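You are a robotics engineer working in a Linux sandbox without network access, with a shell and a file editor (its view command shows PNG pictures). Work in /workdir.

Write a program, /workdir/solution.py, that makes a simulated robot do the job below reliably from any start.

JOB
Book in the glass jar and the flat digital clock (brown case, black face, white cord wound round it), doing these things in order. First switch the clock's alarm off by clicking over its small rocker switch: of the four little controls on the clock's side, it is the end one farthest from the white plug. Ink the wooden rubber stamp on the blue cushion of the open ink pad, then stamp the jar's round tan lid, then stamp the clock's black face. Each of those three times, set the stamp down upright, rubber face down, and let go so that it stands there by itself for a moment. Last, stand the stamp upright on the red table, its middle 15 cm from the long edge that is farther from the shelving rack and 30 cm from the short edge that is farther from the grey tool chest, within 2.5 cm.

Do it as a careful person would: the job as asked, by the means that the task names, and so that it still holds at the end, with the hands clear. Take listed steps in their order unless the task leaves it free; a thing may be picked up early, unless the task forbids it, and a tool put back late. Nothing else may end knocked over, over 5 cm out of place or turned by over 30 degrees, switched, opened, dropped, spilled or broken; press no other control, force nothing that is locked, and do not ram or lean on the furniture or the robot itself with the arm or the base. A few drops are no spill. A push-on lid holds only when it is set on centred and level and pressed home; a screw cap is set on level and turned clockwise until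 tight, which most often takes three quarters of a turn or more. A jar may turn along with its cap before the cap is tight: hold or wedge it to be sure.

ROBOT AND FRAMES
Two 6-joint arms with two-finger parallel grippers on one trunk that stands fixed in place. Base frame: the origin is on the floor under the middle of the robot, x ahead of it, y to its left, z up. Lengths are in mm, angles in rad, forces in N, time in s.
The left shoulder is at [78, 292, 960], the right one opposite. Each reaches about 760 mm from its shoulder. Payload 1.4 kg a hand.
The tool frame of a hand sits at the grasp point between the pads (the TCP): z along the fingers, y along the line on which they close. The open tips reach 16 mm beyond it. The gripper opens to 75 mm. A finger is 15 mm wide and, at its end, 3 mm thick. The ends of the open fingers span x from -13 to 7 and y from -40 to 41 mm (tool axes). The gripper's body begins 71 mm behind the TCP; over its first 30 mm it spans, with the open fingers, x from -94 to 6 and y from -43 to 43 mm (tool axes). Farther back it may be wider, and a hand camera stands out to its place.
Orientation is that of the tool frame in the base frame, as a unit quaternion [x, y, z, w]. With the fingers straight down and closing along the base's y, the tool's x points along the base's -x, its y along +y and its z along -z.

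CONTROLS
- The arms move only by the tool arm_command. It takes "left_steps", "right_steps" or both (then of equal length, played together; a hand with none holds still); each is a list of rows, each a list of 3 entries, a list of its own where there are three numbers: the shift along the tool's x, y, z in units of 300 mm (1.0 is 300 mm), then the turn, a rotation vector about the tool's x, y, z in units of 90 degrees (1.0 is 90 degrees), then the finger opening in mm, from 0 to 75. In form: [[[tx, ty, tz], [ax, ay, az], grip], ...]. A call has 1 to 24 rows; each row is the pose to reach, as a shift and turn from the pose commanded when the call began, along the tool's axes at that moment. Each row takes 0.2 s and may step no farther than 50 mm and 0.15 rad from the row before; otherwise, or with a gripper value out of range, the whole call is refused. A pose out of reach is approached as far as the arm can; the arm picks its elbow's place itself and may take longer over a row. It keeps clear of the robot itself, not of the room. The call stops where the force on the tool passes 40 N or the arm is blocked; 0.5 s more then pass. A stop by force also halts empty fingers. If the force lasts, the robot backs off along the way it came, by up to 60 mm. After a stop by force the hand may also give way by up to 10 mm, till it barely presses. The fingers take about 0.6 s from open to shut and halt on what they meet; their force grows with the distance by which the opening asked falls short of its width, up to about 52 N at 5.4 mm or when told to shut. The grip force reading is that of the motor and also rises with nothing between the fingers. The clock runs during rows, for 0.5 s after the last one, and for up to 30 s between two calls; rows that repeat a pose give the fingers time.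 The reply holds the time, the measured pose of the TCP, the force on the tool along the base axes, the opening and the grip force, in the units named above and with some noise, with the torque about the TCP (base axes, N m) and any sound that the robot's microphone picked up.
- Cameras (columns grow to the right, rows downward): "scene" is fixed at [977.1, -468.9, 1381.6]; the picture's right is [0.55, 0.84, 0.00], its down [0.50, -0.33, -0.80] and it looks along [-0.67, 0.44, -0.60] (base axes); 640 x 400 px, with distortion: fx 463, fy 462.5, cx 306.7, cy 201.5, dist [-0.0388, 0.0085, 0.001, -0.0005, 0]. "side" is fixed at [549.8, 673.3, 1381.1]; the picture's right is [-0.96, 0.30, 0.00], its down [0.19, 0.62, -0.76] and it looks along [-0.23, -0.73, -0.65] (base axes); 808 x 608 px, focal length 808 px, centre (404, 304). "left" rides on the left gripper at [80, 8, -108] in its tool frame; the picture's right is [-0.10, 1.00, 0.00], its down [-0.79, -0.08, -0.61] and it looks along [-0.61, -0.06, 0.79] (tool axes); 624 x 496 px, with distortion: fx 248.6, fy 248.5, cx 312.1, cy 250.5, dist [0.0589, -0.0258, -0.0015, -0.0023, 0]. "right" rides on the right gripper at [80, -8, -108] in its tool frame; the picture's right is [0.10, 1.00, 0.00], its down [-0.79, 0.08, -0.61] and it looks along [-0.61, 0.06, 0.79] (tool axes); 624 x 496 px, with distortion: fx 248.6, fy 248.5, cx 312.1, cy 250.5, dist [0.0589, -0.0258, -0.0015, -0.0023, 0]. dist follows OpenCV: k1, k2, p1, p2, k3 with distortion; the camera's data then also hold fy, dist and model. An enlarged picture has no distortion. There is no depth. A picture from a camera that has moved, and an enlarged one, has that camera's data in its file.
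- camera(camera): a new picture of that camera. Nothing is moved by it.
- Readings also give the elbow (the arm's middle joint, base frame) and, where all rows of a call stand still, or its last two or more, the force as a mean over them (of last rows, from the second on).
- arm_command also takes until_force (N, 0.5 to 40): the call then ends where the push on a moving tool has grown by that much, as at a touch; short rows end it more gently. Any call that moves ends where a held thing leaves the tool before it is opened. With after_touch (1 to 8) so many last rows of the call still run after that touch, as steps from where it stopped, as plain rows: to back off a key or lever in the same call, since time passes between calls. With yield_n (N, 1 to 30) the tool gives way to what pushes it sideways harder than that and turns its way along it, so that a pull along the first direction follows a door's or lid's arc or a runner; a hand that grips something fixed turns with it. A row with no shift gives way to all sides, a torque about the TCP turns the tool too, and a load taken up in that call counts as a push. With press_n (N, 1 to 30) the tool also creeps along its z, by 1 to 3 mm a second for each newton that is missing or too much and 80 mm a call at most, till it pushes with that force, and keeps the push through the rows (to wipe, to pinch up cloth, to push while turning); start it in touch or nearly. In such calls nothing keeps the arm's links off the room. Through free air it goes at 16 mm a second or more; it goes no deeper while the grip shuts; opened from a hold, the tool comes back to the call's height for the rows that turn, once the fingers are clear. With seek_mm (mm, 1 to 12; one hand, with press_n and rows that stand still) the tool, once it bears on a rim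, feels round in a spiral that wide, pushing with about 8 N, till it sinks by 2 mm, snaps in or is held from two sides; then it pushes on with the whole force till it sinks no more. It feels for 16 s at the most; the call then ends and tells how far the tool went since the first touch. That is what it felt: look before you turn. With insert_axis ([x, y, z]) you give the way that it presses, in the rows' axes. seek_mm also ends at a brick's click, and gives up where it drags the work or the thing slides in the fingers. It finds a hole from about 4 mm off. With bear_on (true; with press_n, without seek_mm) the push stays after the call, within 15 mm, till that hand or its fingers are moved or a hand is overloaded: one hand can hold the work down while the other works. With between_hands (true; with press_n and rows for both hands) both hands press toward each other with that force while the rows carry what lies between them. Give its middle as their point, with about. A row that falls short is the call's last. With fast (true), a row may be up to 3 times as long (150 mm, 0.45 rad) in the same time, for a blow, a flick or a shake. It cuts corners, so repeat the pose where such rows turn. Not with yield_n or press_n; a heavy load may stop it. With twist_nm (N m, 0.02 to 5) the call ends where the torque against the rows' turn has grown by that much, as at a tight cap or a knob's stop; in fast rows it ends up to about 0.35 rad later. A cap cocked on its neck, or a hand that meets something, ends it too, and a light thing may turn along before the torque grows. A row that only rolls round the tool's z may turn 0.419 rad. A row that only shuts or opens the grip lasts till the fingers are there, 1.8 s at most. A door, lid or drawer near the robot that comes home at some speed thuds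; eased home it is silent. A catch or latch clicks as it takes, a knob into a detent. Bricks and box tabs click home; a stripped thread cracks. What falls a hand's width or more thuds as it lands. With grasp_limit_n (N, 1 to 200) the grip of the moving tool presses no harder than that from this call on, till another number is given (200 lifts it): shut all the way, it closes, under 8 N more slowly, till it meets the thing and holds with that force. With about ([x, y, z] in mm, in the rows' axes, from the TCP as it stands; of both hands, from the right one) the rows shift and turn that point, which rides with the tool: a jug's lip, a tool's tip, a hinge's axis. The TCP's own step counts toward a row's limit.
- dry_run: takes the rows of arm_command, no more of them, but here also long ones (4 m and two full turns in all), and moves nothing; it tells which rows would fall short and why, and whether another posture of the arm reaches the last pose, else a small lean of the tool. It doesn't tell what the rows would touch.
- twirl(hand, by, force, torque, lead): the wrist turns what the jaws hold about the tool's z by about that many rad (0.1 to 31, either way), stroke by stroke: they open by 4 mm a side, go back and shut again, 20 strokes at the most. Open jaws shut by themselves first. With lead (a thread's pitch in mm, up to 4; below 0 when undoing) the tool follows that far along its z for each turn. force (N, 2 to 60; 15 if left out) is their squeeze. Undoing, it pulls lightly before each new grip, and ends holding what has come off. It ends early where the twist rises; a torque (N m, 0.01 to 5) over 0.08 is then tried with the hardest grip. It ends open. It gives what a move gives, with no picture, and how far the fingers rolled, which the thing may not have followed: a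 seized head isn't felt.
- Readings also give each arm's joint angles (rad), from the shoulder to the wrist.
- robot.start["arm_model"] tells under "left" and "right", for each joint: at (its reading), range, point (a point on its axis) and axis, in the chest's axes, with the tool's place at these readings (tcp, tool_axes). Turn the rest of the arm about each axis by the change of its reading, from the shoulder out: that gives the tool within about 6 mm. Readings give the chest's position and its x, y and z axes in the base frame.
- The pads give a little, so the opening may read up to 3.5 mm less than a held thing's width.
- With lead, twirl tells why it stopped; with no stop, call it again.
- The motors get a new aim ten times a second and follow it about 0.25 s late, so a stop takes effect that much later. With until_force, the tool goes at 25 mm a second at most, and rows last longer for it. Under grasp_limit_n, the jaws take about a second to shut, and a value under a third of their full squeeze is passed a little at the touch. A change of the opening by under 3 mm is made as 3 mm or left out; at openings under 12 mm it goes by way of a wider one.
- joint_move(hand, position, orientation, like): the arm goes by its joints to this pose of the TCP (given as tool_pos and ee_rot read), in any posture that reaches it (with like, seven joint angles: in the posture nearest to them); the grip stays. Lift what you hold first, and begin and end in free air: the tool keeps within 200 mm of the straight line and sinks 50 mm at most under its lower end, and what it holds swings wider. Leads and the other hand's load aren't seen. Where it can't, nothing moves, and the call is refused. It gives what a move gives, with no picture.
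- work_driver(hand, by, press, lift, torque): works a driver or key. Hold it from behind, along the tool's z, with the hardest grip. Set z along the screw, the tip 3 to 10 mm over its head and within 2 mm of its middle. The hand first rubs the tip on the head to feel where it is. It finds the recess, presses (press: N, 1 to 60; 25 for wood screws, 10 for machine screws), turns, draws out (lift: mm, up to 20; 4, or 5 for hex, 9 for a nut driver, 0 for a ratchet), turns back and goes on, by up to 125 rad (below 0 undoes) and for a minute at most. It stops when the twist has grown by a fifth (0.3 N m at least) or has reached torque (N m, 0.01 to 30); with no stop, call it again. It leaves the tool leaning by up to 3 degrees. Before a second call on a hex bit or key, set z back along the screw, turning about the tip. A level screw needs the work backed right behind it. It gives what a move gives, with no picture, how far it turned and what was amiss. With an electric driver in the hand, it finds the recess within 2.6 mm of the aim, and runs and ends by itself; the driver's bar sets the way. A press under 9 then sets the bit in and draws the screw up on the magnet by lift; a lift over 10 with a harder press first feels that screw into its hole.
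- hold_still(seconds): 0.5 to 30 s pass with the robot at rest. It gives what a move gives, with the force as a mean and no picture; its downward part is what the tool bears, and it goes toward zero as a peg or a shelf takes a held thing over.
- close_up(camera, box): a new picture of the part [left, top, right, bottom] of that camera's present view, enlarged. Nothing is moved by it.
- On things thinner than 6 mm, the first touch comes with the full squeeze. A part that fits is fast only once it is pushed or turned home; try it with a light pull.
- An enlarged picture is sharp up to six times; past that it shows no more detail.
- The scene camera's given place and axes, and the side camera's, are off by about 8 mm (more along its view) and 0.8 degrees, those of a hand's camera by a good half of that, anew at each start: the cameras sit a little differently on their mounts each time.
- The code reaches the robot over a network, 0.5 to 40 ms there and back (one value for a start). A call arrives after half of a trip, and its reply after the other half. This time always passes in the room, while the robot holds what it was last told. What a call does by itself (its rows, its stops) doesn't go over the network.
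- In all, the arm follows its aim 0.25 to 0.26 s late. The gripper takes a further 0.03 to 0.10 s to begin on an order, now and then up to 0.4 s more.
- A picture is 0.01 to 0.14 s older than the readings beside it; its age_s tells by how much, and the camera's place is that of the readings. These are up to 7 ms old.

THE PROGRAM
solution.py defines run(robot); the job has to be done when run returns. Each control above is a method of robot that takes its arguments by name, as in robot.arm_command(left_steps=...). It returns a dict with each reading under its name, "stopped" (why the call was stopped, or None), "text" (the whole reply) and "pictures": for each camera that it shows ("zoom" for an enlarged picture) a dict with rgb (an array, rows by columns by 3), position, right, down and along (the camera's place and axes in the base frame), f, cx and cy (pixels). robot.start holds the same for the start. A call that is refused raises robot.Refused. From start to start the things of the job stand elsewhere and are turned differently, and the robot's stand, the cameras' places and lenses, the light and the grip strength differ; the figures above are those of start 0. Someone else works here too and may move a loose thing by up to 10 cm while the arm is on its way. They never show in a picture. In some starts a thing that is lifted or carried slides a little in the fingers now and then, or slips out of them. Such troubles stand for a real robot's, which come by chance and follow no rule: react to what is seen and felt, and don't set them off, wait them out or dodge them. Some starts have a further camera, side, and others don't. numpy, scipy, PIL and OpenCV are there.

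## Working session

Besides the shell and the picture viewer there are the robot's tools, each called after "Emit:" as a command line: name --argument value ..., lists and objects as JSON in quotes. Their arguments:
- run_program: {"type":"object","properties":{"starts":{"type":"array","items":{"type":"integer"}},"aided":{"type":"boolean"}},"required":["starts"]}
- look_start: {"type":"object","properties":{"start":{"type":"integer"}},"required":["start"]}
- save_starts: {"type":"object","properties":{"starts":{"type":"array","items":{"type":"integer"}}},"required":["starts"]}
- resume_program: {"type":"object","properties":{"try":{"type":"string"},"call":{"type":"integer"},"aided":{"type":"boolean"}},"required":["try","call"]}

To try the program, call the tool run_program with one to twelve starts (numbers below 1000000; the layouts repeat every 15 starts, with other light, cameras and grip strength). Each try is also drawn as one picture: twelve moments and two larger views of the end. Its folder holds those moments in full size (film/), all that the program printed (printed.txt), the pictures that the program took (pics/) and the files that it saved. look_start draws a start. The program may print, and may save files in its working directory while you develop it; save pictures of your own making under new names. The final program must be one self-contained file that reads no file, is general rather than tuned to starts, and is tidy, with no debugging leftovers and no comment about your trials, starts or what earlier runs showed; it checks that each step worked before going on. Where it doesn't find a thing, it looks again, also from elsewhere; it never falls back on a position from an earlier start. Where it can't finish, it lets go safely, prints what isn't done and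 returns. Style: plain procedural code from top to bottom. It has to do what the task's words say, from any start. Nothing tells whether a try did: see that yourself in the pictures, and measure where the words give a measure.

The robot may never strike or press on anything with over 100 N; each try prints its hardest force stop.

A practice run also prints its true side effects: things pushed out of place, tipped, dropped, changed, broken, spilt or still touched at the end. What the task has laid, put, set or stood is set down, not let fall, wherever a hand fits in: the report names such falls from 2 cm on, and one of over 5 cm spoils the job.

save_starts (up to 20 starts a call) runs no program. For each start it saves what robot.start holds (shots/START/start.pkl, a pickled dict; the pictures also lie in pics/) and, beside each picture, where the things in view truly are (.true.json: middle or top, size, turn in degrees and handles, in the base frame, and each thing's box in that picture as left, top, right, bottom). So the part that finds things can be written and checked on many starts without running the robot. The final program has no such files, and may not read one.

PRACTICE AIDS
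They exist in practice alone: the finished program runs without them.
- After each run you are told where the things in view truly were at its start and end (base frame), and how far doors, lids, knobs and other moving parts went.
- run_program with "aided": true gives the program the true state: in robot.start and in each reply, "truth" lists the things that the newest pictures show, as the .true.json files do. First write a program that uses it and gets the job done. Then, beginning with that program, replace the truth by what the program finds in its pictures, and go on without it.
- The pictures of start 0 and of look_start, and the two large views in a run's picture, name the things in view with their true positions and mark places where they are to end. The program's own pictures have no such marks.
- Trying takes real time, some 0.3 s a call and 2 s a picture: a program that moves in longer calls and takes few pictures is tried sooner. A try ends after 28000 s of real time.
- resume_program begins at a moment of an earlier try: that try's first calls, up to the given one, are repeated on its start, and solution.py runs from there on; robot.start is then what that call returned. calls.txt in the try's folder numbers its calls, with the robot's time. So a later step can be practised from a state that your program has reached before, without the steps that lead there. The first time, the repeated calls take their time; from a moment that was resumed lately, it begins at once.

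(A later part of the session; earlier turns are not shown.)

```bash
cd /workdir && cat build.py && python3 build.py final && wc -l solution.py && sed -n 1,420p solution.py
```

```text
"""python3 build.py dev|final"""
import glob,sys,re
src=''.join(open(f).read() for f in sorted(glob.glob('/workdir/src/*.py')))
if sys.argv[1]=='final':
    src=''.join(l for l in src.splitlines(True) if not l.rstrip().endswith('# DBG'))
    src=re.sub(r'\n{4,}','\n\n\n',src)
compile(src,'solution.py','exec')
open('/workdir/solution.py','w').write(src);print(len(src.splitlines()),'lines')
1093 lines
1093 solution.py
"""Switch the clock's alarm off, ink the stamp, stamp the jar's lid and the clock, and stand the stamp on its spot.

The left arm does the job, guided by its own camera. Things are found by fitting their known outlines to a picture.
Poses are 4 x 4 matrices in the base frame; a thing's origin is the middle of its foot. Lengths are in mm.
"""
import cv2
import numpy as np
from scipy.spatial.transform import Rotation

UP = np.array([0., 0., 1.])
LENS = np.array([80., 8., -107.6])
FINGER = np.array([[-31.7, .3, -21.5], [-17.6, 0, -1.1], [-3.5, -.2, 13.5], [5.9, 0, 14.3], [10.7, 0, 8.7],
                   [8.2, 2.1, 11.4], [8, 4.2, 1], [7.6, 7, -13.4], [9.4, 12.7, -31.4]])
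OPEN = 75
ELBOW, STRETCHED = 3, .3
STIFFNESS = np.array([80., 80., 80., 80., 20., 10., 10.])
KNOB = np.array([0., 0., 61.5])
SPOTS = dict(pad=(0, 0, 13), jar=(0, 0, 90), clock=(-16, 70, 47), table=(300, -150, 0))
TABLE_HEIGHT = 760.
SURE = dict(table=.4, clock=.5)
CONTROLS = (55.2, 21.2, -7.1, -39.6)
PANEL = 122.
GRASP, SHALLOW_GRASP = np.array([-3., 0., -2.]), np.array([-1., 0., 7.])
FINGERTIP = np.array([0., 0., 15.])
PIVOT = np.array([CONTROLS[3], PANEL, 26.])
PUSH = PIVOT + [7.5, 7.5, -3.5]
HOLD = np.array([5., -35., 47.])
LOOKOUTS = [((430, 80, 1000), 15), ((340, 160, 960), 40), ((290, 190, 1010), 5), ((400, 260, 990), 20), ((360, 20, 990), 20)]


# Geometry

def pose(place=(0, 0, 0), turn=(0, 0, 0)):
    T = np.eye(4)
    T[:3, :3], T[:3, 3] = cv2.Rodrigues(np.array(turn, float))[0], place
    return T


def apply(T, points):
    return np.asarray(points) @ T[:3, :3].T + T[:3, 3]


def inverse(T):
    return np.linalg.inv(T)


def nudged(T, x):
    """T shifted by x[:3] and turned about its own origin by x[3:], both in the base's axes."""
    return pose(T[:3, 3] + x[:3], x[3:]) @ pose(-T[:3, 3]) @ T


def turn_of(T):
    return Rotation.from_matrix(T[:3, :3]).as_rotvec()


def yaw_of(T):
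    return np.arctan2(T[1, 0], T[0, 0])


def lean_of(T):
    return np.arccos(np.clip(T[2, 2], -1, 1))


def upright(T):
    return lean_of(T) < .5


def distance(A, B):
    return np.linalg.norm(A[:3, 3] - B[:3, 3])


def unit(v):
    return v / (np.linalg.norm(v, axis=-1, keepdims=True) + 1e-12)


def ramp(x, zero, one):
    return np.clip((x - zero) / (one - zero), 0, 1)


def solve(misfit, x, spread, scale, rounds=3):
    """Robust least squares on pixel misfits, with x expected within `spread` of zero."""
    for _ in range(rounds):
        r = misfit(x)
        J = np.column_stack([(misfit(x + d) - r) / d.sum() for d in np.diag(spread * 1e-4)])
        weight = .25 / (1 + (r / scale) ** 2) ** 2
        x = x - np.linalg.solve(J.T @ (J * weight[:, None]) + np.diag(spread ** -2.), J.T @ (weight * r) + x / spread ** 2)
    return x


# Shapes: for each thing, groups of convex parts with the colour that fills them

def lathe(*profile):
    a = np.linspace(0, 2 * np.pi, 36, endpoint=False)
    return np.vstack([np.c_[r * np.cos(a), r * np.sin(a), 0 * a + z] for r, z in profile])


def rectangle(x0, x1, y0, y1, z):
    return np.array([[x0, y0, z], [x0, y1, z], [x1, y1, z], [x1, y0, z]], float)


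def block(x0, x1, y0, y1, z0, z1):
    return np.vstack([rectangle(x0, x1, y0, y1, z0), rectangle(x0, x1, y0, y1, z1)])


def rounded(corners, by):
    return np.vstack([corners + d for d in lathe((by, 0))[::3]])


BALL = lathe(*[(15.9 * np.sin(a), KNOB[2] + 15.9 * np.cos(a)) for a in np.linspace(0, 2.4, 13)], (7.3, 36))
SHAPES = dict(
    stamp=[('wood', [rounded(block(-27.3, 27.3, -11.5, 11.5, 6, 16.5), 3), lathe((8.3, 16.5), (7.3, 36)), BALL])],
    jar=[('wood', [lathe((34.7, 75), (34.7, 88.5), (33.2, 90))])],
    pad=[('blue', [rectangle(-50, 50, -31.3, 31.3, 14)])],
    table=[('table', [rectangle(0, 1578, -911, 0, 0)])],
    clock=[('brown', [block(-88.5, 89.5, -124, PANEL, 0, 50)]),
           ('not brown', [rectangle(-80.4, 73.2, -113, 116, 49.5)]),
           ('display', [rectangle(-15.3, 36, -77, 81, 47.3)]),
           ('not brown', [block(x - w, x + w, PANEL, PANEL + 4.5, 26 - h, 26 + h)
                          for x, w, h in zip(CONTROLS, (4.5, 4.5, 4.5, 9.5), (4.5, 4.5, 4.5, 6))])])
ROCKER = [np.array([[x, y, z] for x, y in half for z in (-6, 6)], float)
          for half in ([(-.7, 3.1), (7.7, 6.4), (9.1, 0), (-1, 0)], [(0, 3.1), (-9.7, 2.7), (-9.1, 0), (0, 0)])]
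SHAPES.update(on=[('not brown', ROCKER)], off=[('not brown', [half * [-1, 1, 1] for half in ROCKER])])
THINGS = ['table', 'pad', 'jar', 'stamp', 'clock']
CORDS = [[(-88, 76), (-60, 93), (-30, 97), (15, 99)], [(-88, 45), (-40, 42), (20, 28), (60, 23), (88, 27)],
         [(-88, 16), (-30, 20), (20, 29), (88, 34)], [(-88, -10), (-30, -1), (30, 6), (88, 11)]]
PLUG = [(15, 94), (15, 104), (57, 114), (57, 85)]
BULK = [('pad', block(-56, 56, -109, 109, 0, 16)), *[('jar', block(-x, x, -y, y, 0, 90)) for x, y in ((35, 13), (26, 26), (13, 35))],
        ('clock', block(-95, 95, -124, 126, 0, 58)), ('clock', block(15, 72, 85, 114, 0, 65)),
        ('stamp', block(-31, 31, -16, 16, 0, 18)), ('stamp', block(-16, 16, -16, 16, 0, 78))]
SOLE = np.array([[x, y, 0.] for x in (-30, 0, 30) for y in (-15, 15)])
HAND = np.array([[x, y, z] for xs, ys, zs in (((-6, 7), (-41, -20, 0, 20, 41), (16,)), ((-30, 10), (-52, -26, 0, 26, 52), (-30,)),
                                              ((-94, -45, 8), (-62, -30, 0, 30, 62), (-71, -101, -150)),
                                              ((60, 80), (-14, 8, 30), (-95, -125)), ((97,), (-14, 8, 30), (-97, -118)))
                 for x in xs for y in ys for z in zs], float)


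# Pictures

def grey_gains(rgb):
    pixels = cv2.blur(rgb, (5, 5))[::4, ::4].reshape(-1, 3).astype(float)
    pixels, gains = pixels[(pixels.max(1) < 245) & (pixels.max(1) > 60)], np.ones(3)
    for limit in (.35, .2, .12):
        grey = pixels[np.ptp(pixels * gains, axis=1) < limit * (pixels * gains).max(1)]
        if len(grey) > 50:
            gains = 1 / np.median(grey / grey.mean(1, keepdims=True), 0)
    return gains


def read_pose(reply, hand='left'):
    return pose(reply[hand + '_tool_pos'], Rotation.from_quat(reply[hand + '_ee_rot']).as_rotvec())


def rolled(twist, angles):
    """The hand's twist against its readings, in the tool's axes: it arises before the last joint."""
    return pose(turn=UP * angles[-1]) @ twist @ pose(turn=-UP * angles[-1])


def make_view(job, picture):
    """A picture with its camera, and maps of how well each pixel matches the colours of the things."""
    image = cv2.GaussianBlur(picture['rgb'].astype(np.float32), (0, 0), .8) * np.float32(job['gains'] / 255)
    hue, sat, value = cv2.split(cv2.cvtColor(image, cv2.COLOR_RGB2HSV))
    hue = (hue + 60) % 360 - 60

    def band(a, b, c, d, dull, rich):
        return ramp(hue, a, b) * ramp(hue, d, c) * ramp(sat, dull, rich) * ramp(value, .04, .08)

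    view = {'image': image, 'value': value, 'table': band(-35, -25, 11, 15, .08, .2), 'wood': band(19, 24, 52, 60, .15, .3),
            'blue': band(195, 205, 238, 248, .2, .4), 'display': band(-25, -18, -2, 4, .4, .6),
            'brown': band(7, 12, 25, 30, .1, .2), 'white': ramp(value, .45, .6) * ramp(sat, .25, .15),
            'read': read_pose(job['reply']), 'angles': job['reply']['left_joint angles'],
            'mount': np.eye(4), 'grip': job['reply']['left_grip_width'],
            'f': np.array([picture['f'], picture.get('fy', picture['f'])]), 'c': np.array([picture['cx'], picture['cy']]),
            'dist': np.array(picture.get('dist', np.zeros(5)), float)}
    view['not brown'] = 1 - view['brown']
    view['mount'][:3, :3] = view['read'][:3, :3].T @ np.column_stack([picture['right'], picture['down'], picture['along']])
    seat_view(job, view)
    return view


def seat_view(job, view):
    """Place the view's camera by the hand's calibration, and mark what the gripper hides."""
    view['mount'][:3, 3] = job['lens']
    view['tool'] = view['read'] @ rolled(job['twist'], view['angles'])
    view['camera'] = view['tool'] @ view['mount']
    view['hidden'] = np.zeros(view['value'].shape, np.uint8)
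    cover(view, view['tool'], [block(-94, 6, -62, 62, -95, -71)])
    for side in (1, -1):
        finger = np.r_[FINGER, block(-45, 10, 0, 24, -71, -60)] + [0, view['grip'] / 2, 0]
        cover(view, view['tool'], [finger * [1, side, 1]])


def cover(view, T, parts):
    for part in parts:
        hull = cv2.convexHull(np.clip(project(view, apply(T, part)), -5000, 5000).astype(np.int32))
        cv2.fillConvexPoly(view['hidden'], hull, 1)
        cv2.polylines(view['hidden'], [hull], True, 1, 5)


def project(view, points, camera=None):
    camera = view['camera'] if camera is None else camera
    d = (np.atleast_2d(points) - camera[:3, 3]) @ camera[:3, :3]
    x, y = (d[:, :2] / np.maximum(d[:, 2:], .01)).T
    k1, k2, p1, p2 = view['dist'][:4]
    r2 = np.minimum(x * x + y * y, 3)
    s = 1 + k1 * r2 + k2 * r2 * r2
    return np.c_[x * s + 2 * p1 * x * y + p2 * (r2 + 2 * x * x), y * s + p1 * (r2 + 2 * y * y) + 2 * p2 * x * y] * view['f'] + view['c']


def on_plane(view, pixels, z):
    lens = np.array([[view['f'][0], 0, view['c'][0]], [0, view['f'][1], view['c'][1]], [0, 0, 1]])
    xy = cv2.undistortPoints(np.asarray(pixels, float).reshape(-1, 1, 2), lens, view['dist']).reshape(-1, 2)
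    rays, eye = np.c_[xy, np.ones(len(xy))] @ view['camera'][:3, :3].T, view['camera'][:3, 3]
    return eye + rays * min(z - eye[2], -1) / np.minimum(rays[:, 2:], -1e-3)


def sample(image, pixels, outside=None):
    pixels = np.clip(pixels, -9999, 9999).astype(np.float32)
    border = dict(borderMode=cv2.BORDER_REPLICATE) if outside is None else dict(borderValue=outside)
    return cv2.remap(image, pixels[..., 0], pixels[..., 1], cv2.INTER_LINEAR, **border)


def in_sight(view, pixels):
    return sample(view['hidden'], pixels[None], 1)[0] == 0


# Fitting outlines to a picture

def outline(view, T, parts):
    """Points along the silhouette of the parts (in the thing's frame), with their outward directions in the picture."""
    eye = apply(inverse(T), view['camera'][:3, 3])
    ahead = unit(unit(np.vstack(parts) - eye).mean(0))
    right = unit(np.cross(ahead, [.3, .2, .9]))
    axes = np.c_[right, np.cross(ahead, right), ahead]

    def flat(points):
        d = (points - eye) @ axes
        return d[:, :2] / np.maximum(d[:, 2:], 1)

    loops = [P[cv2.convexHull(flat(P).astype(np.float32), returnPoints=False).ravel()] if np.ptp(P[:, 2]) else P for P in parts]
    found = []
    for loop in loops:
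        closed = np.r_[loop, loop[:1]]
        way = np.r_[0, np.cumsum(np.linalg.norm(np.diff(closed, axis=0), axis=1))]
        dense = np.column_stack([np.interp(np.arange(0, way[-1], max(.3, way[-1] / 3000)), way, column) for column in closed.T])
        pixels = project(view, apply(T, dense))
        steps = np.diff(pixels, axis=0)
        keep = np.diff(np.r_[0, np.cumsum(np.linalg.norm(steps, axis=1)) // 3]) > 0
        keep &= np.linalg.norm(dense[:-1] - eye, axis=1) < 800
        points, outward = dense[:-1][keep], unit(steps[keep])[:, ::-1] * [1, -1]
        keep = np.ones(len(points), bool)
        for other in loops:
            if other is not loop:
                corners = flat(other)
                out = unit(np.roll(corners, -1, 0) - corners)[:, ::-1] * [1, -1]
                keep &= (flat(points) @ out.T - (corners * out).sum(1)).max(1) > -1e-3
        found.append(np.c_[points, outward][keep])
    return np.hsplit(np.vstack(found), [3])


def find_edges(view, inside, pixels, outward, reach):
    """Where, along each outward direction, the colour `inside` ends at a sharp edge; and whether it does."""
    k, rows = np.arange(-reach - 3, reach + 4.), np.arange(len(pixels))
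    line = pixels[:, None] + k[:, None] * outward[:, None]
    match, colour = sample(inside, line), sample(view['image'], line)
    slope = np.linalg.norm(colour[:, 2:] - colour[:, :-2], axis=2)
    drop = (match[:, :-6] + match[:, 1:-5] - match[:, 5:-1] - match[:, 6:]) / 2
    best = (np.clip(drop, 0, 1) * np.sqrt(slope[:, 2:-2]) * (1 - .4 * (k[3:-3] / reach) ** 2)).argmax(1)
    near = slope[rows[:, None], best[:, None] + np.arange(5)]
    near = (near - near.min(1, keepdims=True)) ** 2 + 1e-12
    offset = k[best + 3] + near @ np.arange(-2, 3) / near.sum(1)
    return pixels + offset[:, None] * outward, drop[rows, best] > .4


def match_outline(view, kind, T, reach):
    """The thing's visible outline points, their directions and the edges found for them, and how many were looked for."""
    eye, found, sought = apply(inverse(T), view['camera'][:3, 3]), [np.zeros((0, 7))], 0
    for colour, parts in SHAPES[kind]:
        from_above = np.ptp(parts[0][:, 2]) > 0 or eye[2] - parts[0][0, 2] > 25
        if not from_above or (kind == 'clock' and len(parts) > 1 and eye[1] < PANEL + 40):
            continue
        points, outward = outline(view, T, parts)
        pixels = project(view, apply(T, points))
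        if not len(points):
            continue
        keep = in_sight(view, pixels + 3 * outward) & in_sight(view, pixels - 3 * outward)
        if kind == 'stamp':
            keep &= (points[:, 2] > 7) | (abs(points[:, 0]) > 27)    # a white label covers one long side
        if keep.any():
            edges, ok = find_edges(view, view[colour], pixels[keep], outward[keep], reach)
            found.append(np.c_[points[keep], outward[keep], edges][ok & in_sight(view, edges)])
            sought += keep.sum()
    return np.vstack(found), sought


def edge_misfit(view, matches, T, camera=None):
    return ((project(view, apply(T, matches[:, :3]), camera) - matches[:, 5:]) * matches[:, 3:5]).sum(1)


def fit(view, kind, guess, spread, reaches=(14, 9, 5, 3, 3)):
    """The pose near `guess` that suits the picture best, with the count and share of outline points that agree."""
    x = np.zeros(6)
    for reach in reaches:
        matches, sought = match_outline(view, kind, nudged(guess, x), reach)
        if len(matches) < 10:
            return dict(kind=kind, pose=guess, sought=sought, count=0, share=0.)
        x = solve(lambda x: edge_misfit(view, matches, nudged(guess, x)), x, np.array(spread, float), max(1.2, reach / 2))
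    agree = abs(edge_misfit(view, matches, nudged(guess, x))) < 1.5
    if kind == 'table' and (abs(matches[agree, :2]) > 1).sum(0).min() < 25:
        agree[:] = False    # one edge alone does not fix the corner
    return dict(kind=kind, pose=nudged(guess, x), sought=sought, count=agree.sum(), share=agree.sum() / sought,
                view=view, matches=matches[agree])


def merit(found):
    return found['count'] * found['share']


def convincing(found, slack=0.):
    return found['count'] >= 20 and found['share'] >= SURE.get(found['kind'], .6) - slack


def best_fit(view, kind, guesses, spread):
    """The best fit from any of the guesses, or None if even that is not convincing."""
    fits = [fit(view, kind, guess, spread) for guess in guesses]
    return max(filter(convincing, fits), key=merit, default=None)


# First guesses

def blobs(view, colour, z, least, most):
    """Middles, on the plane z, of the patches of a colour whose area is between `least` and `most` square mm."""
    mask = cv2.morphologyEx(np.uint8((view[colour] > .5) & (view['hidden'] == 0)), cv2.MORPH_OPEN, np.ones((3, 3)))
    _, _, stats, middles = cv2.connectedComponentsWithStats(mask)
    found = []
    for pixels, middle in zip(stats[1:, cv2.CC_STAT_AREA], middles[1:]):
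        place = on_plane(view, middle, z)[0]
        depth = (place - view['camera'][:3, 3]) @ view['camera'][:3, 2]
        if depth < 700 and least < pixels * (depth / view['f'][0]) ** 2 < most:
            found.append((pixels, place))
    return [place for _, place in sorted(found, key=lambda f: -f[0])[:5]]


def table_guesses(view, z):
    """The table's corner at which the robot stands: x runs along its long edge, to the robot's left."""
    mask = cv2.morphologyEx(np.uint8((view['table'] > .5) & (view['hidden'] == 0)), cv2.MORPH_OPEN, np.ones((7, 7)))
    patches = cv2.findContours(mask, cv2.RETR_EXTERNAL, cv2.CHAIN_APPROX_NONE)[0]
    if not patches:
        return []
    rim = on_plane(view, max(patches, key=cv2.contourArea), z)
    rim = rim[np.linalg.norm(rim - view['camera'][:3, 3], axis=1) < 700]
    if len(rim) < 50:
        return []
    hull = cv2.approxPolyDP(cv2.convexHull(np.float32(rim[:, :2])), 6, True)[:, 0]
    guesses = []
    for side in sorted(np.roll(hull, -1, 0) - hull, key=lambda s: -np.hypot(*s))[:5]:
        axes = pose(turn=UP * (np.arctan2(side[1], side[0]) % (np.pi / 2)))
        local = rim @ axes[:3, :3]
        guesses.append(axes @ pose((local[:, 0].min(), local[:, 1].max(), z)))
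    return guesses


def clock_guesses(view, z):
    """Matches of a drawing of the clock's top against the picture, as seen from straight above."""
    step, half = 4, 40
    origin = np.r_[view['camera'][:2, 3] - 600, z + 50]
    grid = origin + step * np.dstack([*np.meshgrid(np.arange(300), np.arange(300)), np.zeros((300, 300))])
    pixels = project(view, grid.reshape(-1, 3)).reshape(300, 300, 2)
    layers = np.dstack([view['brown'], view['display'], view['white']]) * (view['hidden'] == 0)[..., None]
    seen = sample(np.float32(layers), pixels, 0)
    matches = []
    for yaw in np.radians(np.arange(0, 360, 6)):
        def cells(points):
            flat = np.array(points, float)[:, :2] @ pose(turn=UP * yaw)[:2, :2].T
            return np.int32(np.round(flat / step + half))

        drawing = np.zeros((2 * half + 1, 2 * half + 1, 3), np.float32)
        for (_, parts), colour in zip(SHAPES['clock'], ((1, 0, 0), (-.3, -.3, -.1), (0, 1, 0))):
            cv2.fillConvexPoly(drawing, cells(parts[0][:4]), colour)
        cv2.polylines(drawing, [cells(cord) for cord in CORDS], False, (0, 0, 1))
        cv2.fillConvexPoly(drawing, cells(PLUG), (0, 0, 1))
        _, score, _, cell = cv2.minMaxLoc(cv2.matchTemplate(seen, drawing, cv2.TM_CCORR))
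        matches.append((score, pose(np.r_[origin[:2] + step * (np.array(cell) + half), z], UP * yaw)))
    return [T for _, T in sorted(matches, key=lambda m: -m[0])[:4]]


def lying_guesses(view, z):
    """Rough poses at which the stamp may lie, on a side or on an end, on the level z."""
    return [pose(place, UP * yaw) @ pose(turn=turn) @ pose(UP * -33) for place in blobs(view, 'wood', z + 18, 600, 5000)
            for yaw in np.radians(np.arange(0, 360, 30)) for turn in ((np.pi / 2, 0, 0), (0, 1.85, 0))]


def guesses_for(view, kind, z):
    """Rough upright poses at which a thing may stand on the level z."""
    if kind in ('table', 'clock'):
        return table_guesses(view, z) if kind == 'table' else clock_guesses(view, z)
    colour, height, least, most, yaws = dict(stamp=('wood', 35, 700, 5000, 4), jar=('wood', 85, 1200, 9000, 1),
                                             pad=('blue', 14, 1000, 11000, 6))[kind]
    return [pose(place - UP * height, UP * np.pi * k / yaws)
            for place in blobs(view, colour, z + height, least, most) for k in range(yaws)]


# Calibration of the hand

def calibrate_lens(job, views):
    """Where the camera sits on the gripper, from the outlines of the open fingers."""
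    points, onward = [], []
    for side in (1, -1):
        rim = ((FINGER + [0, OPEN / 2, 0]) * [1, side, 1])[::side]
        for a, b in zip(rim, rim[1:]):
            points += [a + (b - a) * (k + .5) / 6 for k in range(6)]
            onward += [a + (b - a) * (k + .6) / 6 for k in range(6)]
    points, x, first = np.array(points), np.zeros(3), views[0]
    for reach in (16, 10, 6, 3):
        camera = pose(LENS + x, turn_of(first['mount']))
        pixels = project(first, points, camera)
        outward = unit(project(first, np.array(onward), camera) - pixels)[:, ::-1] * [1, -1]
        matches = []
        for view in views:
            shade = np.percentile(sample(view['value'], (pixels - 5 * outward)[None]), 40)
            edges, ok = find_edges(view, ramp(view['value'], shade + .17, shade + .07), pixels, outward, reach)
```

```bash
cd /workdir && sed -n 420,780p solution.py
```

```text
            edges, ok = find_edges(view, ramp(view['value'], shade + .17, shade + .07), pixels, outward, reach)
            matches.append(np.c_[points, outward, edges][ok])
        matches = np.vstack(matches)
        x = solve(lambda x: edge_misfit(first, matches, np.eye(4), pose(LENS + x, turn_of(camera))), x, np.full(3, 6.), max(1, reach / 3))
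    job['lens'] = LENS + x


def calibrate_hand(job, views, sightings):
    """How the hand is truly turned against its readings, the table's height and the things' places, from several views."""
    first = {s['kind']: s['pose'] for s in sorted(sightings, key=lambda s: s['count'])}
    kinds = list(first)
    spread = np.array([.1] * 3 + [40] + [40, 40, .3] * len(kinds) + ([2.5] * 3 + [.007] * 3) * len(views))

    def unpack(x):
        places = {kind: pose((*(first[kind][:2, 3] + d[:2]), job['level'] + x[3]), UP * (yaw_of(first[kind]) + d[2]))
                  for kind, d in zip(kinds, x[4:].reshape(-1, 3))}
        slack = x[4 + 3 * len(kinds):].reshape(-1, 6)
        return places, {id(v): nudged(v['tool'] @ rolled(pose(turn=x[:3]), v['angles']), d) @ v['mount']
                        for v, d in zip(views, slack)}

    def misfit(x):
        places, cameras = unpack(x)
        parts = []
        for s in sightings:
            flip = np.pi * round((yaw_of(s['pose']) - yaw_of(first[s['kind']])) / np.pi)
            parts.append(edge_misfit(s['view'], s['matches'], places[s['kind']] @ pose(turn=UP * flip), cameras[id(s['view'])]))
        return np.concatenate(parts)

    x = np.zeros(len(spread))
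    for scale in (40, 10, 3, 1.5):
        x = solve(misfit, x, spread, scale)
    job['places'].update(unpack(x)[0])
    job['twist'], job['level'] = job['twist'] @ pose(turn=x[:3]), job['level'] + x[3]


# The arm

def joints(job):
    return np.array(job['reply'][job['side'] + '_joint angles'])


def hand_pose(job):
    return read_pose(job['reply'], job['side']) @ rolled(job['twist'], joints(job))


def hand_at(place, heading, tilt, point=(0, 0, 0)):
    """The hand with its tool point at `place`, its fingers closing level and tilted from straight down toward the heading."""
    return pose(place, UP * heading) @ pose(turn=(0, np.pi - tilt, 0)) @ pose(-np.array(point, float))


def from_shoulder(job, place):
    return (place - apply(job['chest'], job['model']['point'][0]))[:2]


def bearing(job, place):
    """The heading in which the arm points straight at a place."""
    return np.arctan2(*from_shoulder(job, place)[::-1])


def radius(job, place):
    return np.linalg.norm(from_shoulder(job, place))


def heading_of(hand):
    return np.arctan2(hand[1, 2], hand[0, 2]) if abs(hand[2, 1]) > .3 else np.arctan2(-hand[0, 1], hand[1, 1])


def backed(hand, back, up):
    heading = heading_of(hand)
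    return pose((-back * np.cos(heading), -back * np.sin(heading), up)) @ hand


def arm_at(job, angles):
    """The hand's pose at these joint angles, and how each joint shifts and turns it."""
    model, T, lines = job['model'], job['chest'], []
    for point, axis, change in zip(np.array(model['point']), unit(np.array(model['axis'])), np.subtract(angles, model['at'])):
        lines.append((apply(T, point), T[:3, :3] @ axis))
        T = T @ pose(point, axis * change) @ pose(-point)
    home = pose(model['tcp'])
    home[:3, :3] = np.transpose(model['tool_axes'])
    T, (pivots, axes) = T @ home @ rolled(job['twist'], angles), np.transpose(lines, (1, 0, 2))
    return T, np.c_[np.cross(axes, T[:3, 3] - pivots), axes].T


def angles_for(job, hand):
    """The joint angles that bring the hand nearest to a pose, and whether they bring it there."""
    angles, limits, scale = np.array(job['model']['at']), np.array(job['model']['range']), np.repeat([1, 200], 3)
    limits[ELBOW, 0] = STRETCHED
    for _ in range(25):
        T, J = arm_at(job, angles)
        error, J = np.r_[hand[:3, 3] - T[:3, 3], turn_of(hand @ inverse(T))] * scale, J * scale[:, None]
        if np.linalg.norm(error) < 1:
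            return angles, True
        step = J.T @ np.linalg.solve(J @ J.T + 25 * np.eye(6), error)
        angles = np.clip(angles + step / max(1, abs(step).max() / .5), *limits.T)
    return angles, False


def reach_margin(job, hand):
    """How far (rad) the joints stay from their limits and the arm from being stretched with the hand there; -1 out of reach."""
    (angles, reached), (low, high) = angles_for(job, hand), np.transpose(job['model']['range'])
    return min(*np.minimum(angles - low, high - angles)[low < high], .75 * (angles[ELBOW] - STRETCHED)) if reached else -1


def ground_under(job, points, margin, ignore, floor=0.):
    """The height of whatever stands under each point, or else that of a floor so far over the table."""
    ground = np.full(len(points), job['level'] + floor)
    for kind, corners in BULK:
        if kind in job['places'] and kind not in ignore:
            flat = pose(job['places'][kind][:3, 3] * [1, 1, 0], UP * yaw_of(job['places'][kind]))
            box, local = apply(inverse(flat) @ job['places'][kind], corners), apply(inverse(flat), points)
            over = ((local > box.min(0) - margin) & (local < box.max(0) + margin))[:, :2].all(1)
            ground[over] = np.maximum(ground[over], box[:, 2].max())
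    return ground


def headroom(job, hand, ignore=(), floor=0.):
    """The least height of the hand, and of a stamp that it carries, over what is under them."""
    points, half = HAND.copy(), max(job['grip'], 36) / 2 + 8 - HAND[:, 2] / 4
    points[:, 1] = np.clip(HAND[:, 1], -half, half)
    if job['held'] is not None and 'stamp' not in ignore:
        points = np.r_[points, apply(job['held'], SOLE)]
    return (apply(hand, points)[:, 2] - ground_under(job, apply(hand, points), 6., ignore, floor)).min()


def between(A, B, share):
    step = inverse(A) @ B
    return A @ pose(step[:3, 3] * share, turn_of(step) * share)


def command(job, rows, **options):
    job['reply'], job['aim'] = job['robot'].arm_command(**{job['side'] + '_steps': rows}, **options), None


def rows_for(job, start, goal):
    """Rows for a straight move, gentle enough not to set the soft arm swinging; and whether they go the whole way."""
    twist = rolled(job['twist'], joints(job))
    step = twist @ inverse(start) @ goal @ inverse(twist)
    shift, turn = step[:3, 3], turn_of(step)
    length, angle = np.linalg.norm(shift), np.linalg.norm(turn)
    swing = abs(angles_for(job, goal)[0] - angles_for(job, start)[0])[:ELBOW + 1].max()
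    count = int(max(2.8 * max(length, 150 * angle) ** (1 / 3) - 1, length / 18, angle / .07, swing / .04)) + 1
    s = np.arange(1, min(count, 24) + 1) / min(count, 24)
    shares = s ** 3 * (10 - 15 * s + 6 * s * s) * min(1, 24 / count)
    return [[list(shift * k / 300), list(turn * k / (np.pi / 2)), job['grip']] for k in shares], count <= 24


def move(job, goal):
    """Move the hand straight to a pose. Returns False if the move was stopped or does not get there."""
    for _ in range(4):
        rows, whole = rows_for(job, hand_pose(job), goal)
        command(job, rows)
        if whole or job['reply']['stopped']:
            break
    return whole and not job['reply']['stopped']


def settle(job, goal, within, rounds=6):
    """Move to a pose, then take up what the soft joints left over."""
    for _ in range(rounds):
        if not move(job, goal):
            return False
        if distance(hand_pose(job), goal) < within:
            break
    return distance(hand_pose(job), goal) < within + 4


def lower(job, goal, step, doubt):
    """Sink step by step until the hand no longer follows; tells whether that is within `doubt` of the goal's height."""
    gaps = [hand_pose(job)[2, 3] - goal[2, 3]]
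    while len(gaps) < 25 and gaps[-1] > -doubt:
        if not move(job, backed(between(hand_pose(job), backed(goal, 0, gaps[-1]), .6), 0, -step)):
            break
        gaps.append(hand_pose(job)[2, 3] - goal[2, 3])
        patience = int(np.clip(1 + 2 * gaps[-1] / step, doubt / 8, 6))    # sticking joints also halt the hand for a while
        if len(gaps) > patience and gaps[-1 - patience] - gaps[-1] < .6 * step:
            return gaps[-1] < doubt
    return False


def bear(job, force):
    """Push with the fingertips, by commanding the hand as far beyond its place as the soft joints need for the force."""
    hand, (here, J) = hand_pose(job), arm_at(job, joints(job))
    torques = J.T @ np.r_[force, np.cross(hand[:3, :3] @ FINGERTIP, force)] / 1000
    goal = hand @ inverse(here) @ arm_at(job, joints(job) + torques / STIFFNESS)[0]
    command(job, rows_for(job, hand if job['aim'] is None else job['aim'], goal)[0])
    job['aim'] = goal


def ease(job):
    if job['aim'] is not None:
        bear(job, np.zeros(3))


def set_grip(job, opening, **options):
    job['grip'] = opening
    command(job, [[[0, 0, 0], [0, 0, 0], opening]] * 2, **options)


def within_reach(job, hand):
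    """The pose, drawn toward the shoulder as far as it takes to reach it."""
    heading = bearing(job, hand[:3, 3])
    for back in (0, 20, 40, 70, 100, 140, -20, -50):
        drawn = pose((-back * np.cos(heading), -back * np.sin(heading), 0)) @ hand
        if reach_margin(job, drawn) > .05:
            return drawn
    return hand


def travel(job, goal):
    """Move the hand to a pose by the lowest way that passes clear of everything, even if a thing has been moved."""
    ends, ways = [hand_pose(job), goal], []
    at_ends = min(15., *[headroom(job, T) - 1 for T in ends])

    def spare(hand):
        midway = min(np.linalg.norm((hand - T)[:2, 3]) for T in ends) > 60
        wanted = 15. if min(distance(hand, T) for T in ends) > 30 else at_ends
        return headroom(job, hand, floor=85. * midway) - wanted

    for extra in (None, 0, 25, 50, 80, 120, 170):
        way = list(ends)
        if extra is not None:
            top = max(T[2, 3] for T in ends) + extra
            way[1:1] = [within_reach(job, backed(T, 0, top - T[2, 3])) for T in ends if top > T[2, 3] + 5]
        ways.append((min(spare(between(A, B, k)) for A, B in zip(way, way[1:]) for k in np.linspace(0, 1, 25)), way))
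        if ways[-1][0] >= 0:
            break
    return all(move(job, T) for T in max(ways, key=lambda w: w[0])[1][1:])


def rise(job):
    """Lift the hand straight up until it is over everything that stands on the table."""
    short = job['level'] + 190 - hand_pose(job)[2, 3]
    if short > 20:
        move(job, within_reach(job, backed(hand_pose(job), 0, short)))


def park(helper):
    """Take the right hand off the clock, up, and away to its own side."""
    rest = hand_at(np.array([270., -440., 1010.]), 0., 0.)
    ease(helper)
    if hand_pose(helper)[2, 3] < 900:
        move(helper, backed(hand_pose(helper), 10, 30))
    if distance(hand_pose(helper), rest) > 40:
        rise(helper)
        move(helper, rest)


# Looking

def look(job, box=None):
    """A new view from the hand's camera, or an enlarged one of a box in it."""
    if box is None:
        view = make_view(job, job['robot'].camera(camera='left')['pictures']['left'])
    else:
        view = make_view(job, job['robot'].close_up(camera='left', box=box)['pictures']['zoom'])
    if holding(job):
        follow_held(job, view)
    return view


def holding(job):
    return job['held'] is not None and 20 < job['reply']['left_grip_width'] < 45


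def follow_held(job, view):
    """Update how the stamp sits in the fingers, and hide it from the fits of other things."""
    last = view['tool'] @ job['held']
    found = fit(view, 'stamp', last, [3, 3, 3, .02, .02, .05])
    if found['share'] < .8:
        knob, axis = apply(last, KNOB), view['tool'][:3, 1]
        swung = [pose(knob, axis * angle) @ pose(-knob) @ last for angle in np.radians([0, -12, 12, -25, 25, -45, 45, -70, 70])]
        other = best_fit(view, 'stamp', swung, [6, 6, 6, .15, .15, .15])
        if other and other['share'] > found['share'] + .1 and np.linalg.norm(apply(other['pose'], KNOB) - knob) < 15:
            found = other
    if convincing(found, .1):
        job['held'] = inverse(view['tool']) @ found['pose']
    cover(view, view['tool'] @ job['held'], SHAPES['stamp'][0][1] + [BULK[-2][1]])


def righted(T):
    return pose(T[:3, 3], UP * yaw_of(T)) if upright(T) else T


def search(job, view, kind, last=None):
    """The best fit of a thing anywhere in a picture. The stamp may also lie, or be on top of something."""
    if kind != 'stamp':
        guesses = guesses_for(view, kind, job['level'])
        if kind == 'clock' and last is not None:    # when it is half hidden, its corners look alike
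            guesses = [last] + [T for T in guesses if T[:3, 0] @ last[:3, 0] > .7]
        return best_fit(view, kind, guesses, [30, 30, 6, .015, .015, .5])
    levels = job['level'] + np.array([5, 45, 90])
    guesses = [T for z in levels for T in guesses_for(view, kind, z)] + [T for z in levels[:2] for T in lying_guesses(view, z)]
    return best_fit(view, kind, [T for T in guesses if radius(job, T[:3, 3]) < 780], [30, 30, 12, .12, .12, .5])


def follow(job, view, kind):
    """Update a thing's place from a picture, or forget it if it is gone. Tells whether it still is about where it was."""
    last = job['places'][kind]
    found = fit(view, kind, last, [8, 8, 4, .012, .012, .08] if upright(last) else [8, 8, 4, .08, .08, .08])
    if found['sought'] > 30 and not convincing(found, -.08):
        other = search(job, view, kind, last)
        if other and distance(other['pose'], last) < 160 and merit(other) > 1.25 * merit(found):
            found = other
    if convincing(found, .1):
        job['places'][kind] = righted(found['pose'])
        return distance(found['pose'], last) < 20 and found['pose'][:3, 0] @ last[:3, 0] > .9
    if found['sought'] > 30 and found['share'] < .3:
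        job['lost'][kind] = job['places'].pop(kind)
    return kind in job['places']


def go_to_lookout(job, number):
    place, tilt = LOOKOUTS[number]
    place = np.array(place, float)
    travel(job, hand_at(place, bearing(job, place), np.radians(tilt)))


def find(job, kind):
    """Make sure that a thing's place is known, looking from one lookout after another if it is not."""
    for last in (job['lost'].get(kind), None):
        for number in range(len(LOOKOUTS)):
            if kind in job['places']:
                return
            rise(job)
            go_to_lookout(job, number)
            found = search(job, look(job), kind, last)
            if found:
                job['places'][kind] = righted(found['pose'])
    if kind not in job['places']:
        raise RuntimeError('the %s is nowhere to be seen' % kind)


def survey(job):
    """Calibrate the hand and find all the things, from as many lookouts as it takes."""
    views = [make_view(job, job['reply']['pictures']['left'])]
    for number in range(len(LOOKOUTS)):
        go_to_lookout(job, number)
        views.append(look(job))
        if number == 0:
            continue
        calibrate_lens(job, views)
        for kinds, spread in ((THINGS[:-1], [30, 30, 25, .07, .07, .5]), (THINGS, [30, 30, 6, .015, .015, .5])):
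            for view in views:
                seat_view(job, view)
            sightings = [best_fit(view, kind, guesses_for(view, kind, job['level']), spread) for view in views for kind in kinds]
            if any(sightings):
                calibrate_hand(job, views, [s for s in sightings if s])
        if len(job['places']) == len(THINGS):
            return
    for kind in THINGS:
        find(job, kind)


# The alarm

def press_pose(job, back, up=0.):
    """The shut hand before the rocker's raised half, rolled so that a fingertip's edge crosses the rocker's edge."""
    clock = job['places']['clock']
    hand = hand_at(apply(clock, PUSH), yaw_of(clock) - np.radians(85), np.radians(52), FINGERTIP)
    return backed(hand, back, up) @ pose(turn=UP * np.pi / 2)
```

```bash
cd /workdir && sed -n 780,1100p solution.py
```

```text
    return backed(hand, back, up) @ pose(turn=UP * np.pi / 2)


def looks_on(job, view):
    """How much better (-1 to 1) an enlarged picture of the rocker suits its 'on' shape than its 'off' shape."""
    pivot = job['places']['clock'] @ pose(PIVOT)
    x, y = np.clip(project(view, pivot[:3, 3])[0], 60, np.array(view['value'].shape[::-1]) - 60).astype(int).tolist()
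    zoom = look(job, [x - 52, y - 41, x + 52, y + 41])
    on, off = [max(fit(zoom, state, pivot @ pose((dx, 0, dz)), [2, 2, 2, .01, .01, .02], (24, 14, 7, 4, 3))['share']
                   for dx in (-4, 0, 4) for dz in (-3, 3)) for state in ('on', 'off')]
    return on - off


def hold_clock(job, helper):
    """Bear down on the clock with the right hand, since the rocker takes more force than the clock's friction gives."""
    spot = apply(job['places']['clock'], HOLD)
    touch = hand_at(spot, bearing(helper, spot), np.radians(30), FINGERTIP)
    helper['grip'] = 0
    if move(helper, backed(touch, 70, 150)) and move(helper, backed(touch, 0, 35)) and lower(helper, touch, 7, 31):
        bear(helper, -20 * UP)


def press_rocker(job):
    """Set the fingertip on the rocker and push harder and harder, until it clicks or the fingertip strays."""
    for back, within in ((25, 3), (8, 2), (3, 1.5)):
        if not (settle(job, press_pose(job, back), within) and follow(job, look(job), 'clock')):
            return False
    settle(job, press_pose(job, 0), 1, rounds=3)
    for force in range(2, 28, 2):
        if 'click' in job['reply']['text']:
            break
        if job['reply']['stopped'] or not follow(job, look(job), 'clock'):
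            return False
        clock = job['places']['clock']
        stray = apply(inverse(clock) @ hand_pose(job), FINGERTIP) - PUSH
        if (abs(stray) > [5.5, 6, 7.5]).any():
            return False
        bear(job, force * clock[:3, :3] @ ([.09, -1, -.05] - np.clip(.04 * stray, -.15, .15) * [1, 0, 1]))
    return 'click' in job['reply']['text']


def switch_alarm_off(job, helper):
    off_below = -.15
    set_grip(job, 0)
    for _ in range(7):
        find(job, 'clock')
        if not travel(job, press_pose(job, 45, 55)):
            continue
        view = look(job)
        if not follow(job, view, 'clock'):
            continue
        if looks_on(job, view) < off_below:
            return set_grip(job, OPEN)
        hold_clock(job, helper)
        clicked = press_rocker(job)
        off_below = max(off_below, .12 if clicked else -.03)    # a push, and more so a click, makes up for an unclear picture
        ease(job)
        move(job, backed(hand_pose(job), 30, 5))
        park(helper)
    raise RuntimeError('the rocker does not click over')


# The stamp

def spot_on(job, kind):
    """Where the stamp is to stand on a thing, its long side along x; for 'aside', a free place on the table."""
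    if kind not in ('table', 'aside'):
        return job['places'][kind] @ pose(SPOTS[kind])
    table = job['places']['table'].copy()
    table[2, 3] = np.median([T[2, 3] for other, T in job['places'].items() if other != 'stamp'])    # those were seen from nearer
    if kind == 'table':
        return table @ pose(SPOTS[kind])
    spots = apply(table, [(x, -y, 0) for x in range(90, 300, 20) for y in range(90, 300, 20)])
    crowded = sum(ground_under(job, spots, margin, ['stamp']) > job['level'] + 5 for margin in (45., 65., 85.))
    return pose(spots[np.argmin(100 * crowded + [abs(radius(job, spot) - 390) for spot in spots])])


def landing(job, kind, yaw, held):
    """The hand's pose when the stamp, held like this, stands on its spot turned by yaw."""
    return spot_on(job, kind) @ pose(turn=UP * yaw) @ inverse(held)


def peek(hand):
    """A pose from which the camera sees past the carried stamp to where it is to go."""
    return backed(hand, 45 + 110 * max(0, np.pi - lean_of(hand) - .8), 55)


def strain(job, hand):
    """How far (rad, about squared) the hand is turned from its easiest posture at that place."""
    return 3 - np.trace(hand_at(hand[:3, 3], bearing(job, hand[:3, 3]), .7)[:3, :3].T @ hand[:3, :3])


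def ways_to_land(job, kind, held):
    """The yaws at which the stamp fits on its spot, each with how awkward it is for the hand."""
    spot, ways = spot_on(job, kind), []
    lane = spot_on(job, 'clock') if kind == 'jar' and 'clock' in job['places'] else None
    for yaw in (0, np.pi) if kind in ('pad', 'clock') else np.radians(np.arange(0, 360, 12)):
        cost = strain(job, spot @ pose(turn=UP * yaw) @ inverse(held))
        if lane is not None:    # it should also stand well for being carried on to the clock
            cost += np.sin(yaw_of(lane) - bearing(job, lane[:3, 3]) - yaw_of(spot) - yaw + bearing(job, spot[:3, 3])) ** 2
        ways.append((cost, yaw))
    return sorted(ways)[:10]


def comfort(job, hand, approach, floor=0.):
    """How freely the hand can be there and get there: from 0 (not at all) to 4. At a pinch it may graze the pad."""
    grade = np.searchsorted([0, 8, 15, 15], headroom(job, hand, ['stamp'], floor))
    grade = grade or int(headroom(job, hand, ['stamp', 'pad'], floor) > 0)
    for T in (hand, backed(hand, 0, 20), approach):
        grade = grade and min(grade, np.searchsorted([.05, .12, .3, .5], reach_margin(job, T)))
    return grade


def grasps_of(job, stamp, askew):
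    """Poses of the hand in which the fingers close level on the knob; on a lying stamp, across it or askew."""
    knob = apply(stamp, KNOB)
    if upright(stamp):
        return [hand_at(knob, bearing(job, knob) + swing, tilt, GRASP)
                for swing in np.radians(np.arange(-90, 91, 10)) for tilt in np.radians(np.arange(28, 73, 4))]
    return [hand_at(knob, np.arctan2(stamp[1, 2], stamp[0, 2]) + np.radians(end + side * askew), tilt, SHALLOW_GRASP)
            for end in (0, 180) for side in (1, -1) for tilt in np.radians(np.arange(-38, 47, 6))]


def plan_grasp(job, kind, askew):
    """The easiest grasp of the stamp with which it can be stood on `kind` (if that is given), or None."""
    stamp, best, least = job['places']['stamp'], None, 0
    floor = 0. if upright(stamp) else apply(stamp, np.r_[SOLE, BALL])[:, 2].min() - job['level'] - 12
    takes, grades = grasps_of(job, stamp, askew), {}
    for _, k, yaw in sorted((strain(job, take) + cost, k, yaw) for k, take in enumerate(takes)
                            for cost, yaw in (ways_to_land(job, kind, inverse(take) @ stamp) if kind else [(0, 0)])):
        if k not in grades:
            grades[k] = comfort(job, takes[k], takes[k] @ pose(UP * -65), floor)
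        grade = grades[k]
        if kind and grade > least:
            give = landing(job, kind, yaw, inverse(takes[k]) @ stamp)
            grade = min(grade, comfort(job, give, peek(give)))
        if grade > least:
            best, least = takes[k], grade
        if least == 4:
            break
    return best


def landing_grade(job, kind, yaw):
    give = landing(job, kind, yaw, job['held'])
    return min(3, comfort(job, give, backed(give, 20, 25)))


def plan_landing(job, kind):
    """The yaw at which the stamp, as it now sits in the fingers, is best stood on `kind`, or None if it cannot be."""
    grade, yaw = max(((landing_grade(job, kind, yaw), yaw) for _, yaw in ways_to_land(job, kind, job['held'])), key=lambda way: way[0])
    return yaw if grade else None


def release(job):
    """Open the fingers and draw them back from the stamp."""
    job['held'] = None
    set_grip(job, OPEN)
    move(job, within_reach(job, hand_pose(job) @ pose(UP * -65)))


def pick_up(job, kind):
    """Take the stamp by its knob, in a way that suits its next place; failing that, only to put it down better."""
    def take(back):
        knob = apply(job['places']['stamp'], KNOB)
        return pose(knob - planned_knob) @ grasp @ pose(UP * -back)

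    find(job, 'stamp')
    planned_knob = apply(job['places']['stamp'], KNOB)
    purposes, job['grip'] = [(kind, 0), ('aside', 0)], OPEN
    if not upright(job['places']['stamp']):
        purposes, job['grip'] = [('aside', 0), ('aside', 15), (None, 0), (None, 20), (None, 40)], 52
    for purpose, askew in purposes:
        grasp = plan_grasp(job, purpose, askew)
        if grasp is not None:
            break
    else:
        raise RuntimeError('the stamp cannot be taken where it is')
    if not (travel(job, take(65)) and follow(job, look(job), 'stamp')):
        return False
    for back, within in ((20, 3), (0, 1.5)):
        if not (settle(job, take(back), within) and follow(job, look(job), 'stamp')):
            release(job)
            return False
    if distance(hand_pose(job), take(0)) > 3:
        settle(job, take(0), 1.5)
    set_grip(job, 0, grasp_limit_n=30)
    job['held'] = inverse(hand_pose(job)) @ job['places'].pop('stamp')
    if holding(job):
        settle(job, backed(hand_pose(job), 0, 25), 7, rounds=2)
        look(job)
    if holding(job) and purpose != kind:
        put_away(job)
    return holding(job)


def off_spot(job, kind, stamp):
    return np.linalg.norm((stamp - spot_on(job, kind))[:2, 3])


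def set_down(job, kind, yaw):
    """Stand the held stamp on its spot and let go of it; stops short if the stamp or the spot is not as expected."""
    def give(up=0.):
        return backed(landing(job, kind, yaw, job['held']), 3, up)    # at the touch, the wrist yields a little outward

    def all_well():
        if not holding(job):
            return False
        view = look(job)
        return on_table or follow(job, view, kind)

    on_table = kind in ('table', 'aside')
    doubt = 16 if on_table else 8
    if not (travel(job, within_reach(job, peek(give()))) and all_well() and landing_grade(job, kind, yaw)
            and travel(job, give(doubt + 8)) and all_well()
            and lower(job, give(), 2.5, doubt) and all_well() and off_spot(job, kind, hand_pose(job) @ job['held']) < 9):
        if holding(job):
            settle(job, backed(hand_pose(job), 0, 25), 7, rounds=2)
        return False
    job['places']['stamp'] = righted(hand_pose(job) @ job['held'])
    release(job)
    job['reply'] = job['robot'].hold_still(seconds=2)
    return True


def stands_on(job, kind):
    """Whether the stamp is seen to stand upright on its spot."""
    view = look(job)
    follow(job, view, 'stamp')
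    if 'stamp' not in job['places']:
        return False
    stamp = job['places']['stamp']
    cover(view, stamp, SHAPES['stamp'][0][1] + [BULK[-2][1]])
    if kind != 'table':
        follow(job, view, kind)
    return kind in job['places'] and upright(stamp) and off_spot(job, kind, stamp) < 14


def measures_right(job):
    """Measure the stamp against the table's edges in one picture, and correct the table's place by what that shows."""
    put, seen = job['places']['stamp'], False
    for share, height in ((.45, 240), (.3, 280)):    # with the arm folded and the hand upright, its height is read truly
        place = between(job['places']['table'], spot_on(job, 'table'), share)[:3, 3] + UP * height
        travel(job, hand_at(place, np.arctan2(*(put[:3, 3] - place)[1::-1]), .1))
        view = look(job)
        stamp, table = [best_fit(view, kind, guesses_for(view, kind, TABLE_HEIGHT), [30, 30, .1, .01, .01, .5])
                        for kind in ('stamp', 'table')]
        if stamp and distance(stamp['pose'], put) < 50:
            seen = True
            if table:
                job['places']['table'] = pose((put - stamp['pose'])[:3, 3]) @ righted(table['pose'])
                break
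    if not seen:
        del job['places']['stamp']
    return seen and off_spot(job, 'table', put) < 15


def put_away(job):
    """Put the held stamp on a free place of the table: upright if it can be, or else lying so that it is easy to right."""
    yaw = plan_landing(job, 'aside')
    if (yaw is not None and set_down(job, 'aside', yaw)) or not holding(job):
        return
    ways = []
    for turn in np.radians(np.arange(0, 360, 10)):
        hand = pose(turn=UP * turn) @ hand_pose(job)
        corners = apply(hand @ job['held'], np.vstack([SOLE, BALL]))
        hand = pose(spot_on(job, 'aside')[:3, 3] - np.r_[corners[:, :2].mean(0), corners[:, 2].min()]) @ hand
        outward = (pose(turn=-UP * bearing(job, hand[:3, 3])) @ hand @ job['held'])[0, 2]
        ways.append((reach_margin(job, hand) > .1, -abs(outward + .25), hand))    # best across the arm, the knob a little inward
    down = max(ways, key=lambda way: way[:2])[2]
    if travel(job, backed(down, 0, 25)):
        lower(job, down, 3, 16)
    job['places']['stamp'] = righted(hand_pose(job) @ job['held'])
    release(job)


def stand_stamp_on(job, kind):
    for _ in range(12):
        if job['held'] is not None and not holding(job):
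            release(job)
        find(job, kind)
        if not (holding(job) or pick_up(job, kind)):
            continue
        yaw = plan_landing(job, kind)
        if yaw is None:
            put_away(job)
        elif set_down(job, kind, yaw) and stands_on(job, kind) and (kind != 'table' or measures_right(job)):
            return
    raise RuntimeError('the stamp does not come to stand on the ' + kind)


def run(robot):
    start = robot.start
    job = dict(robot=robot, side='left', reply=start, model=start['arm_model']['left'], chest=pose(start['chest position']),
               gains=grey_gains(start['pictures']['left']['rgb']), lens=LENS, twist=np.eye(4), level=TABLE_HEIGHT,
               places={}, lost={}, held=None, grip=OPEN, aim=None)
    helper = dict(job, side='right', model=start['arm_model']['right'])
    left_to_do = ['switch the alarm off', 'ink the stamp', "stamp the jar's lid", "stamp the clock's face", 'stand the stamp on the table']
    try:
        park(helper)
        survey(job)
        switch_alarm_off(job, helper)
        left_to_do.pop(0)
        for kind in ('pad', 'jar', 'clock', 'table'):
            stand_stamp_on(job, kind)
            left_to_do.pop(0)
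        print('Done.')
    except Exception as trouble:
        print('Stopped: %s. Not done: %s.' % (trouble, '; '.join(left_to_do)))
        ease(job)
        park(helper)
        if holding(job):
            put_away(job)
        rise(job)
```

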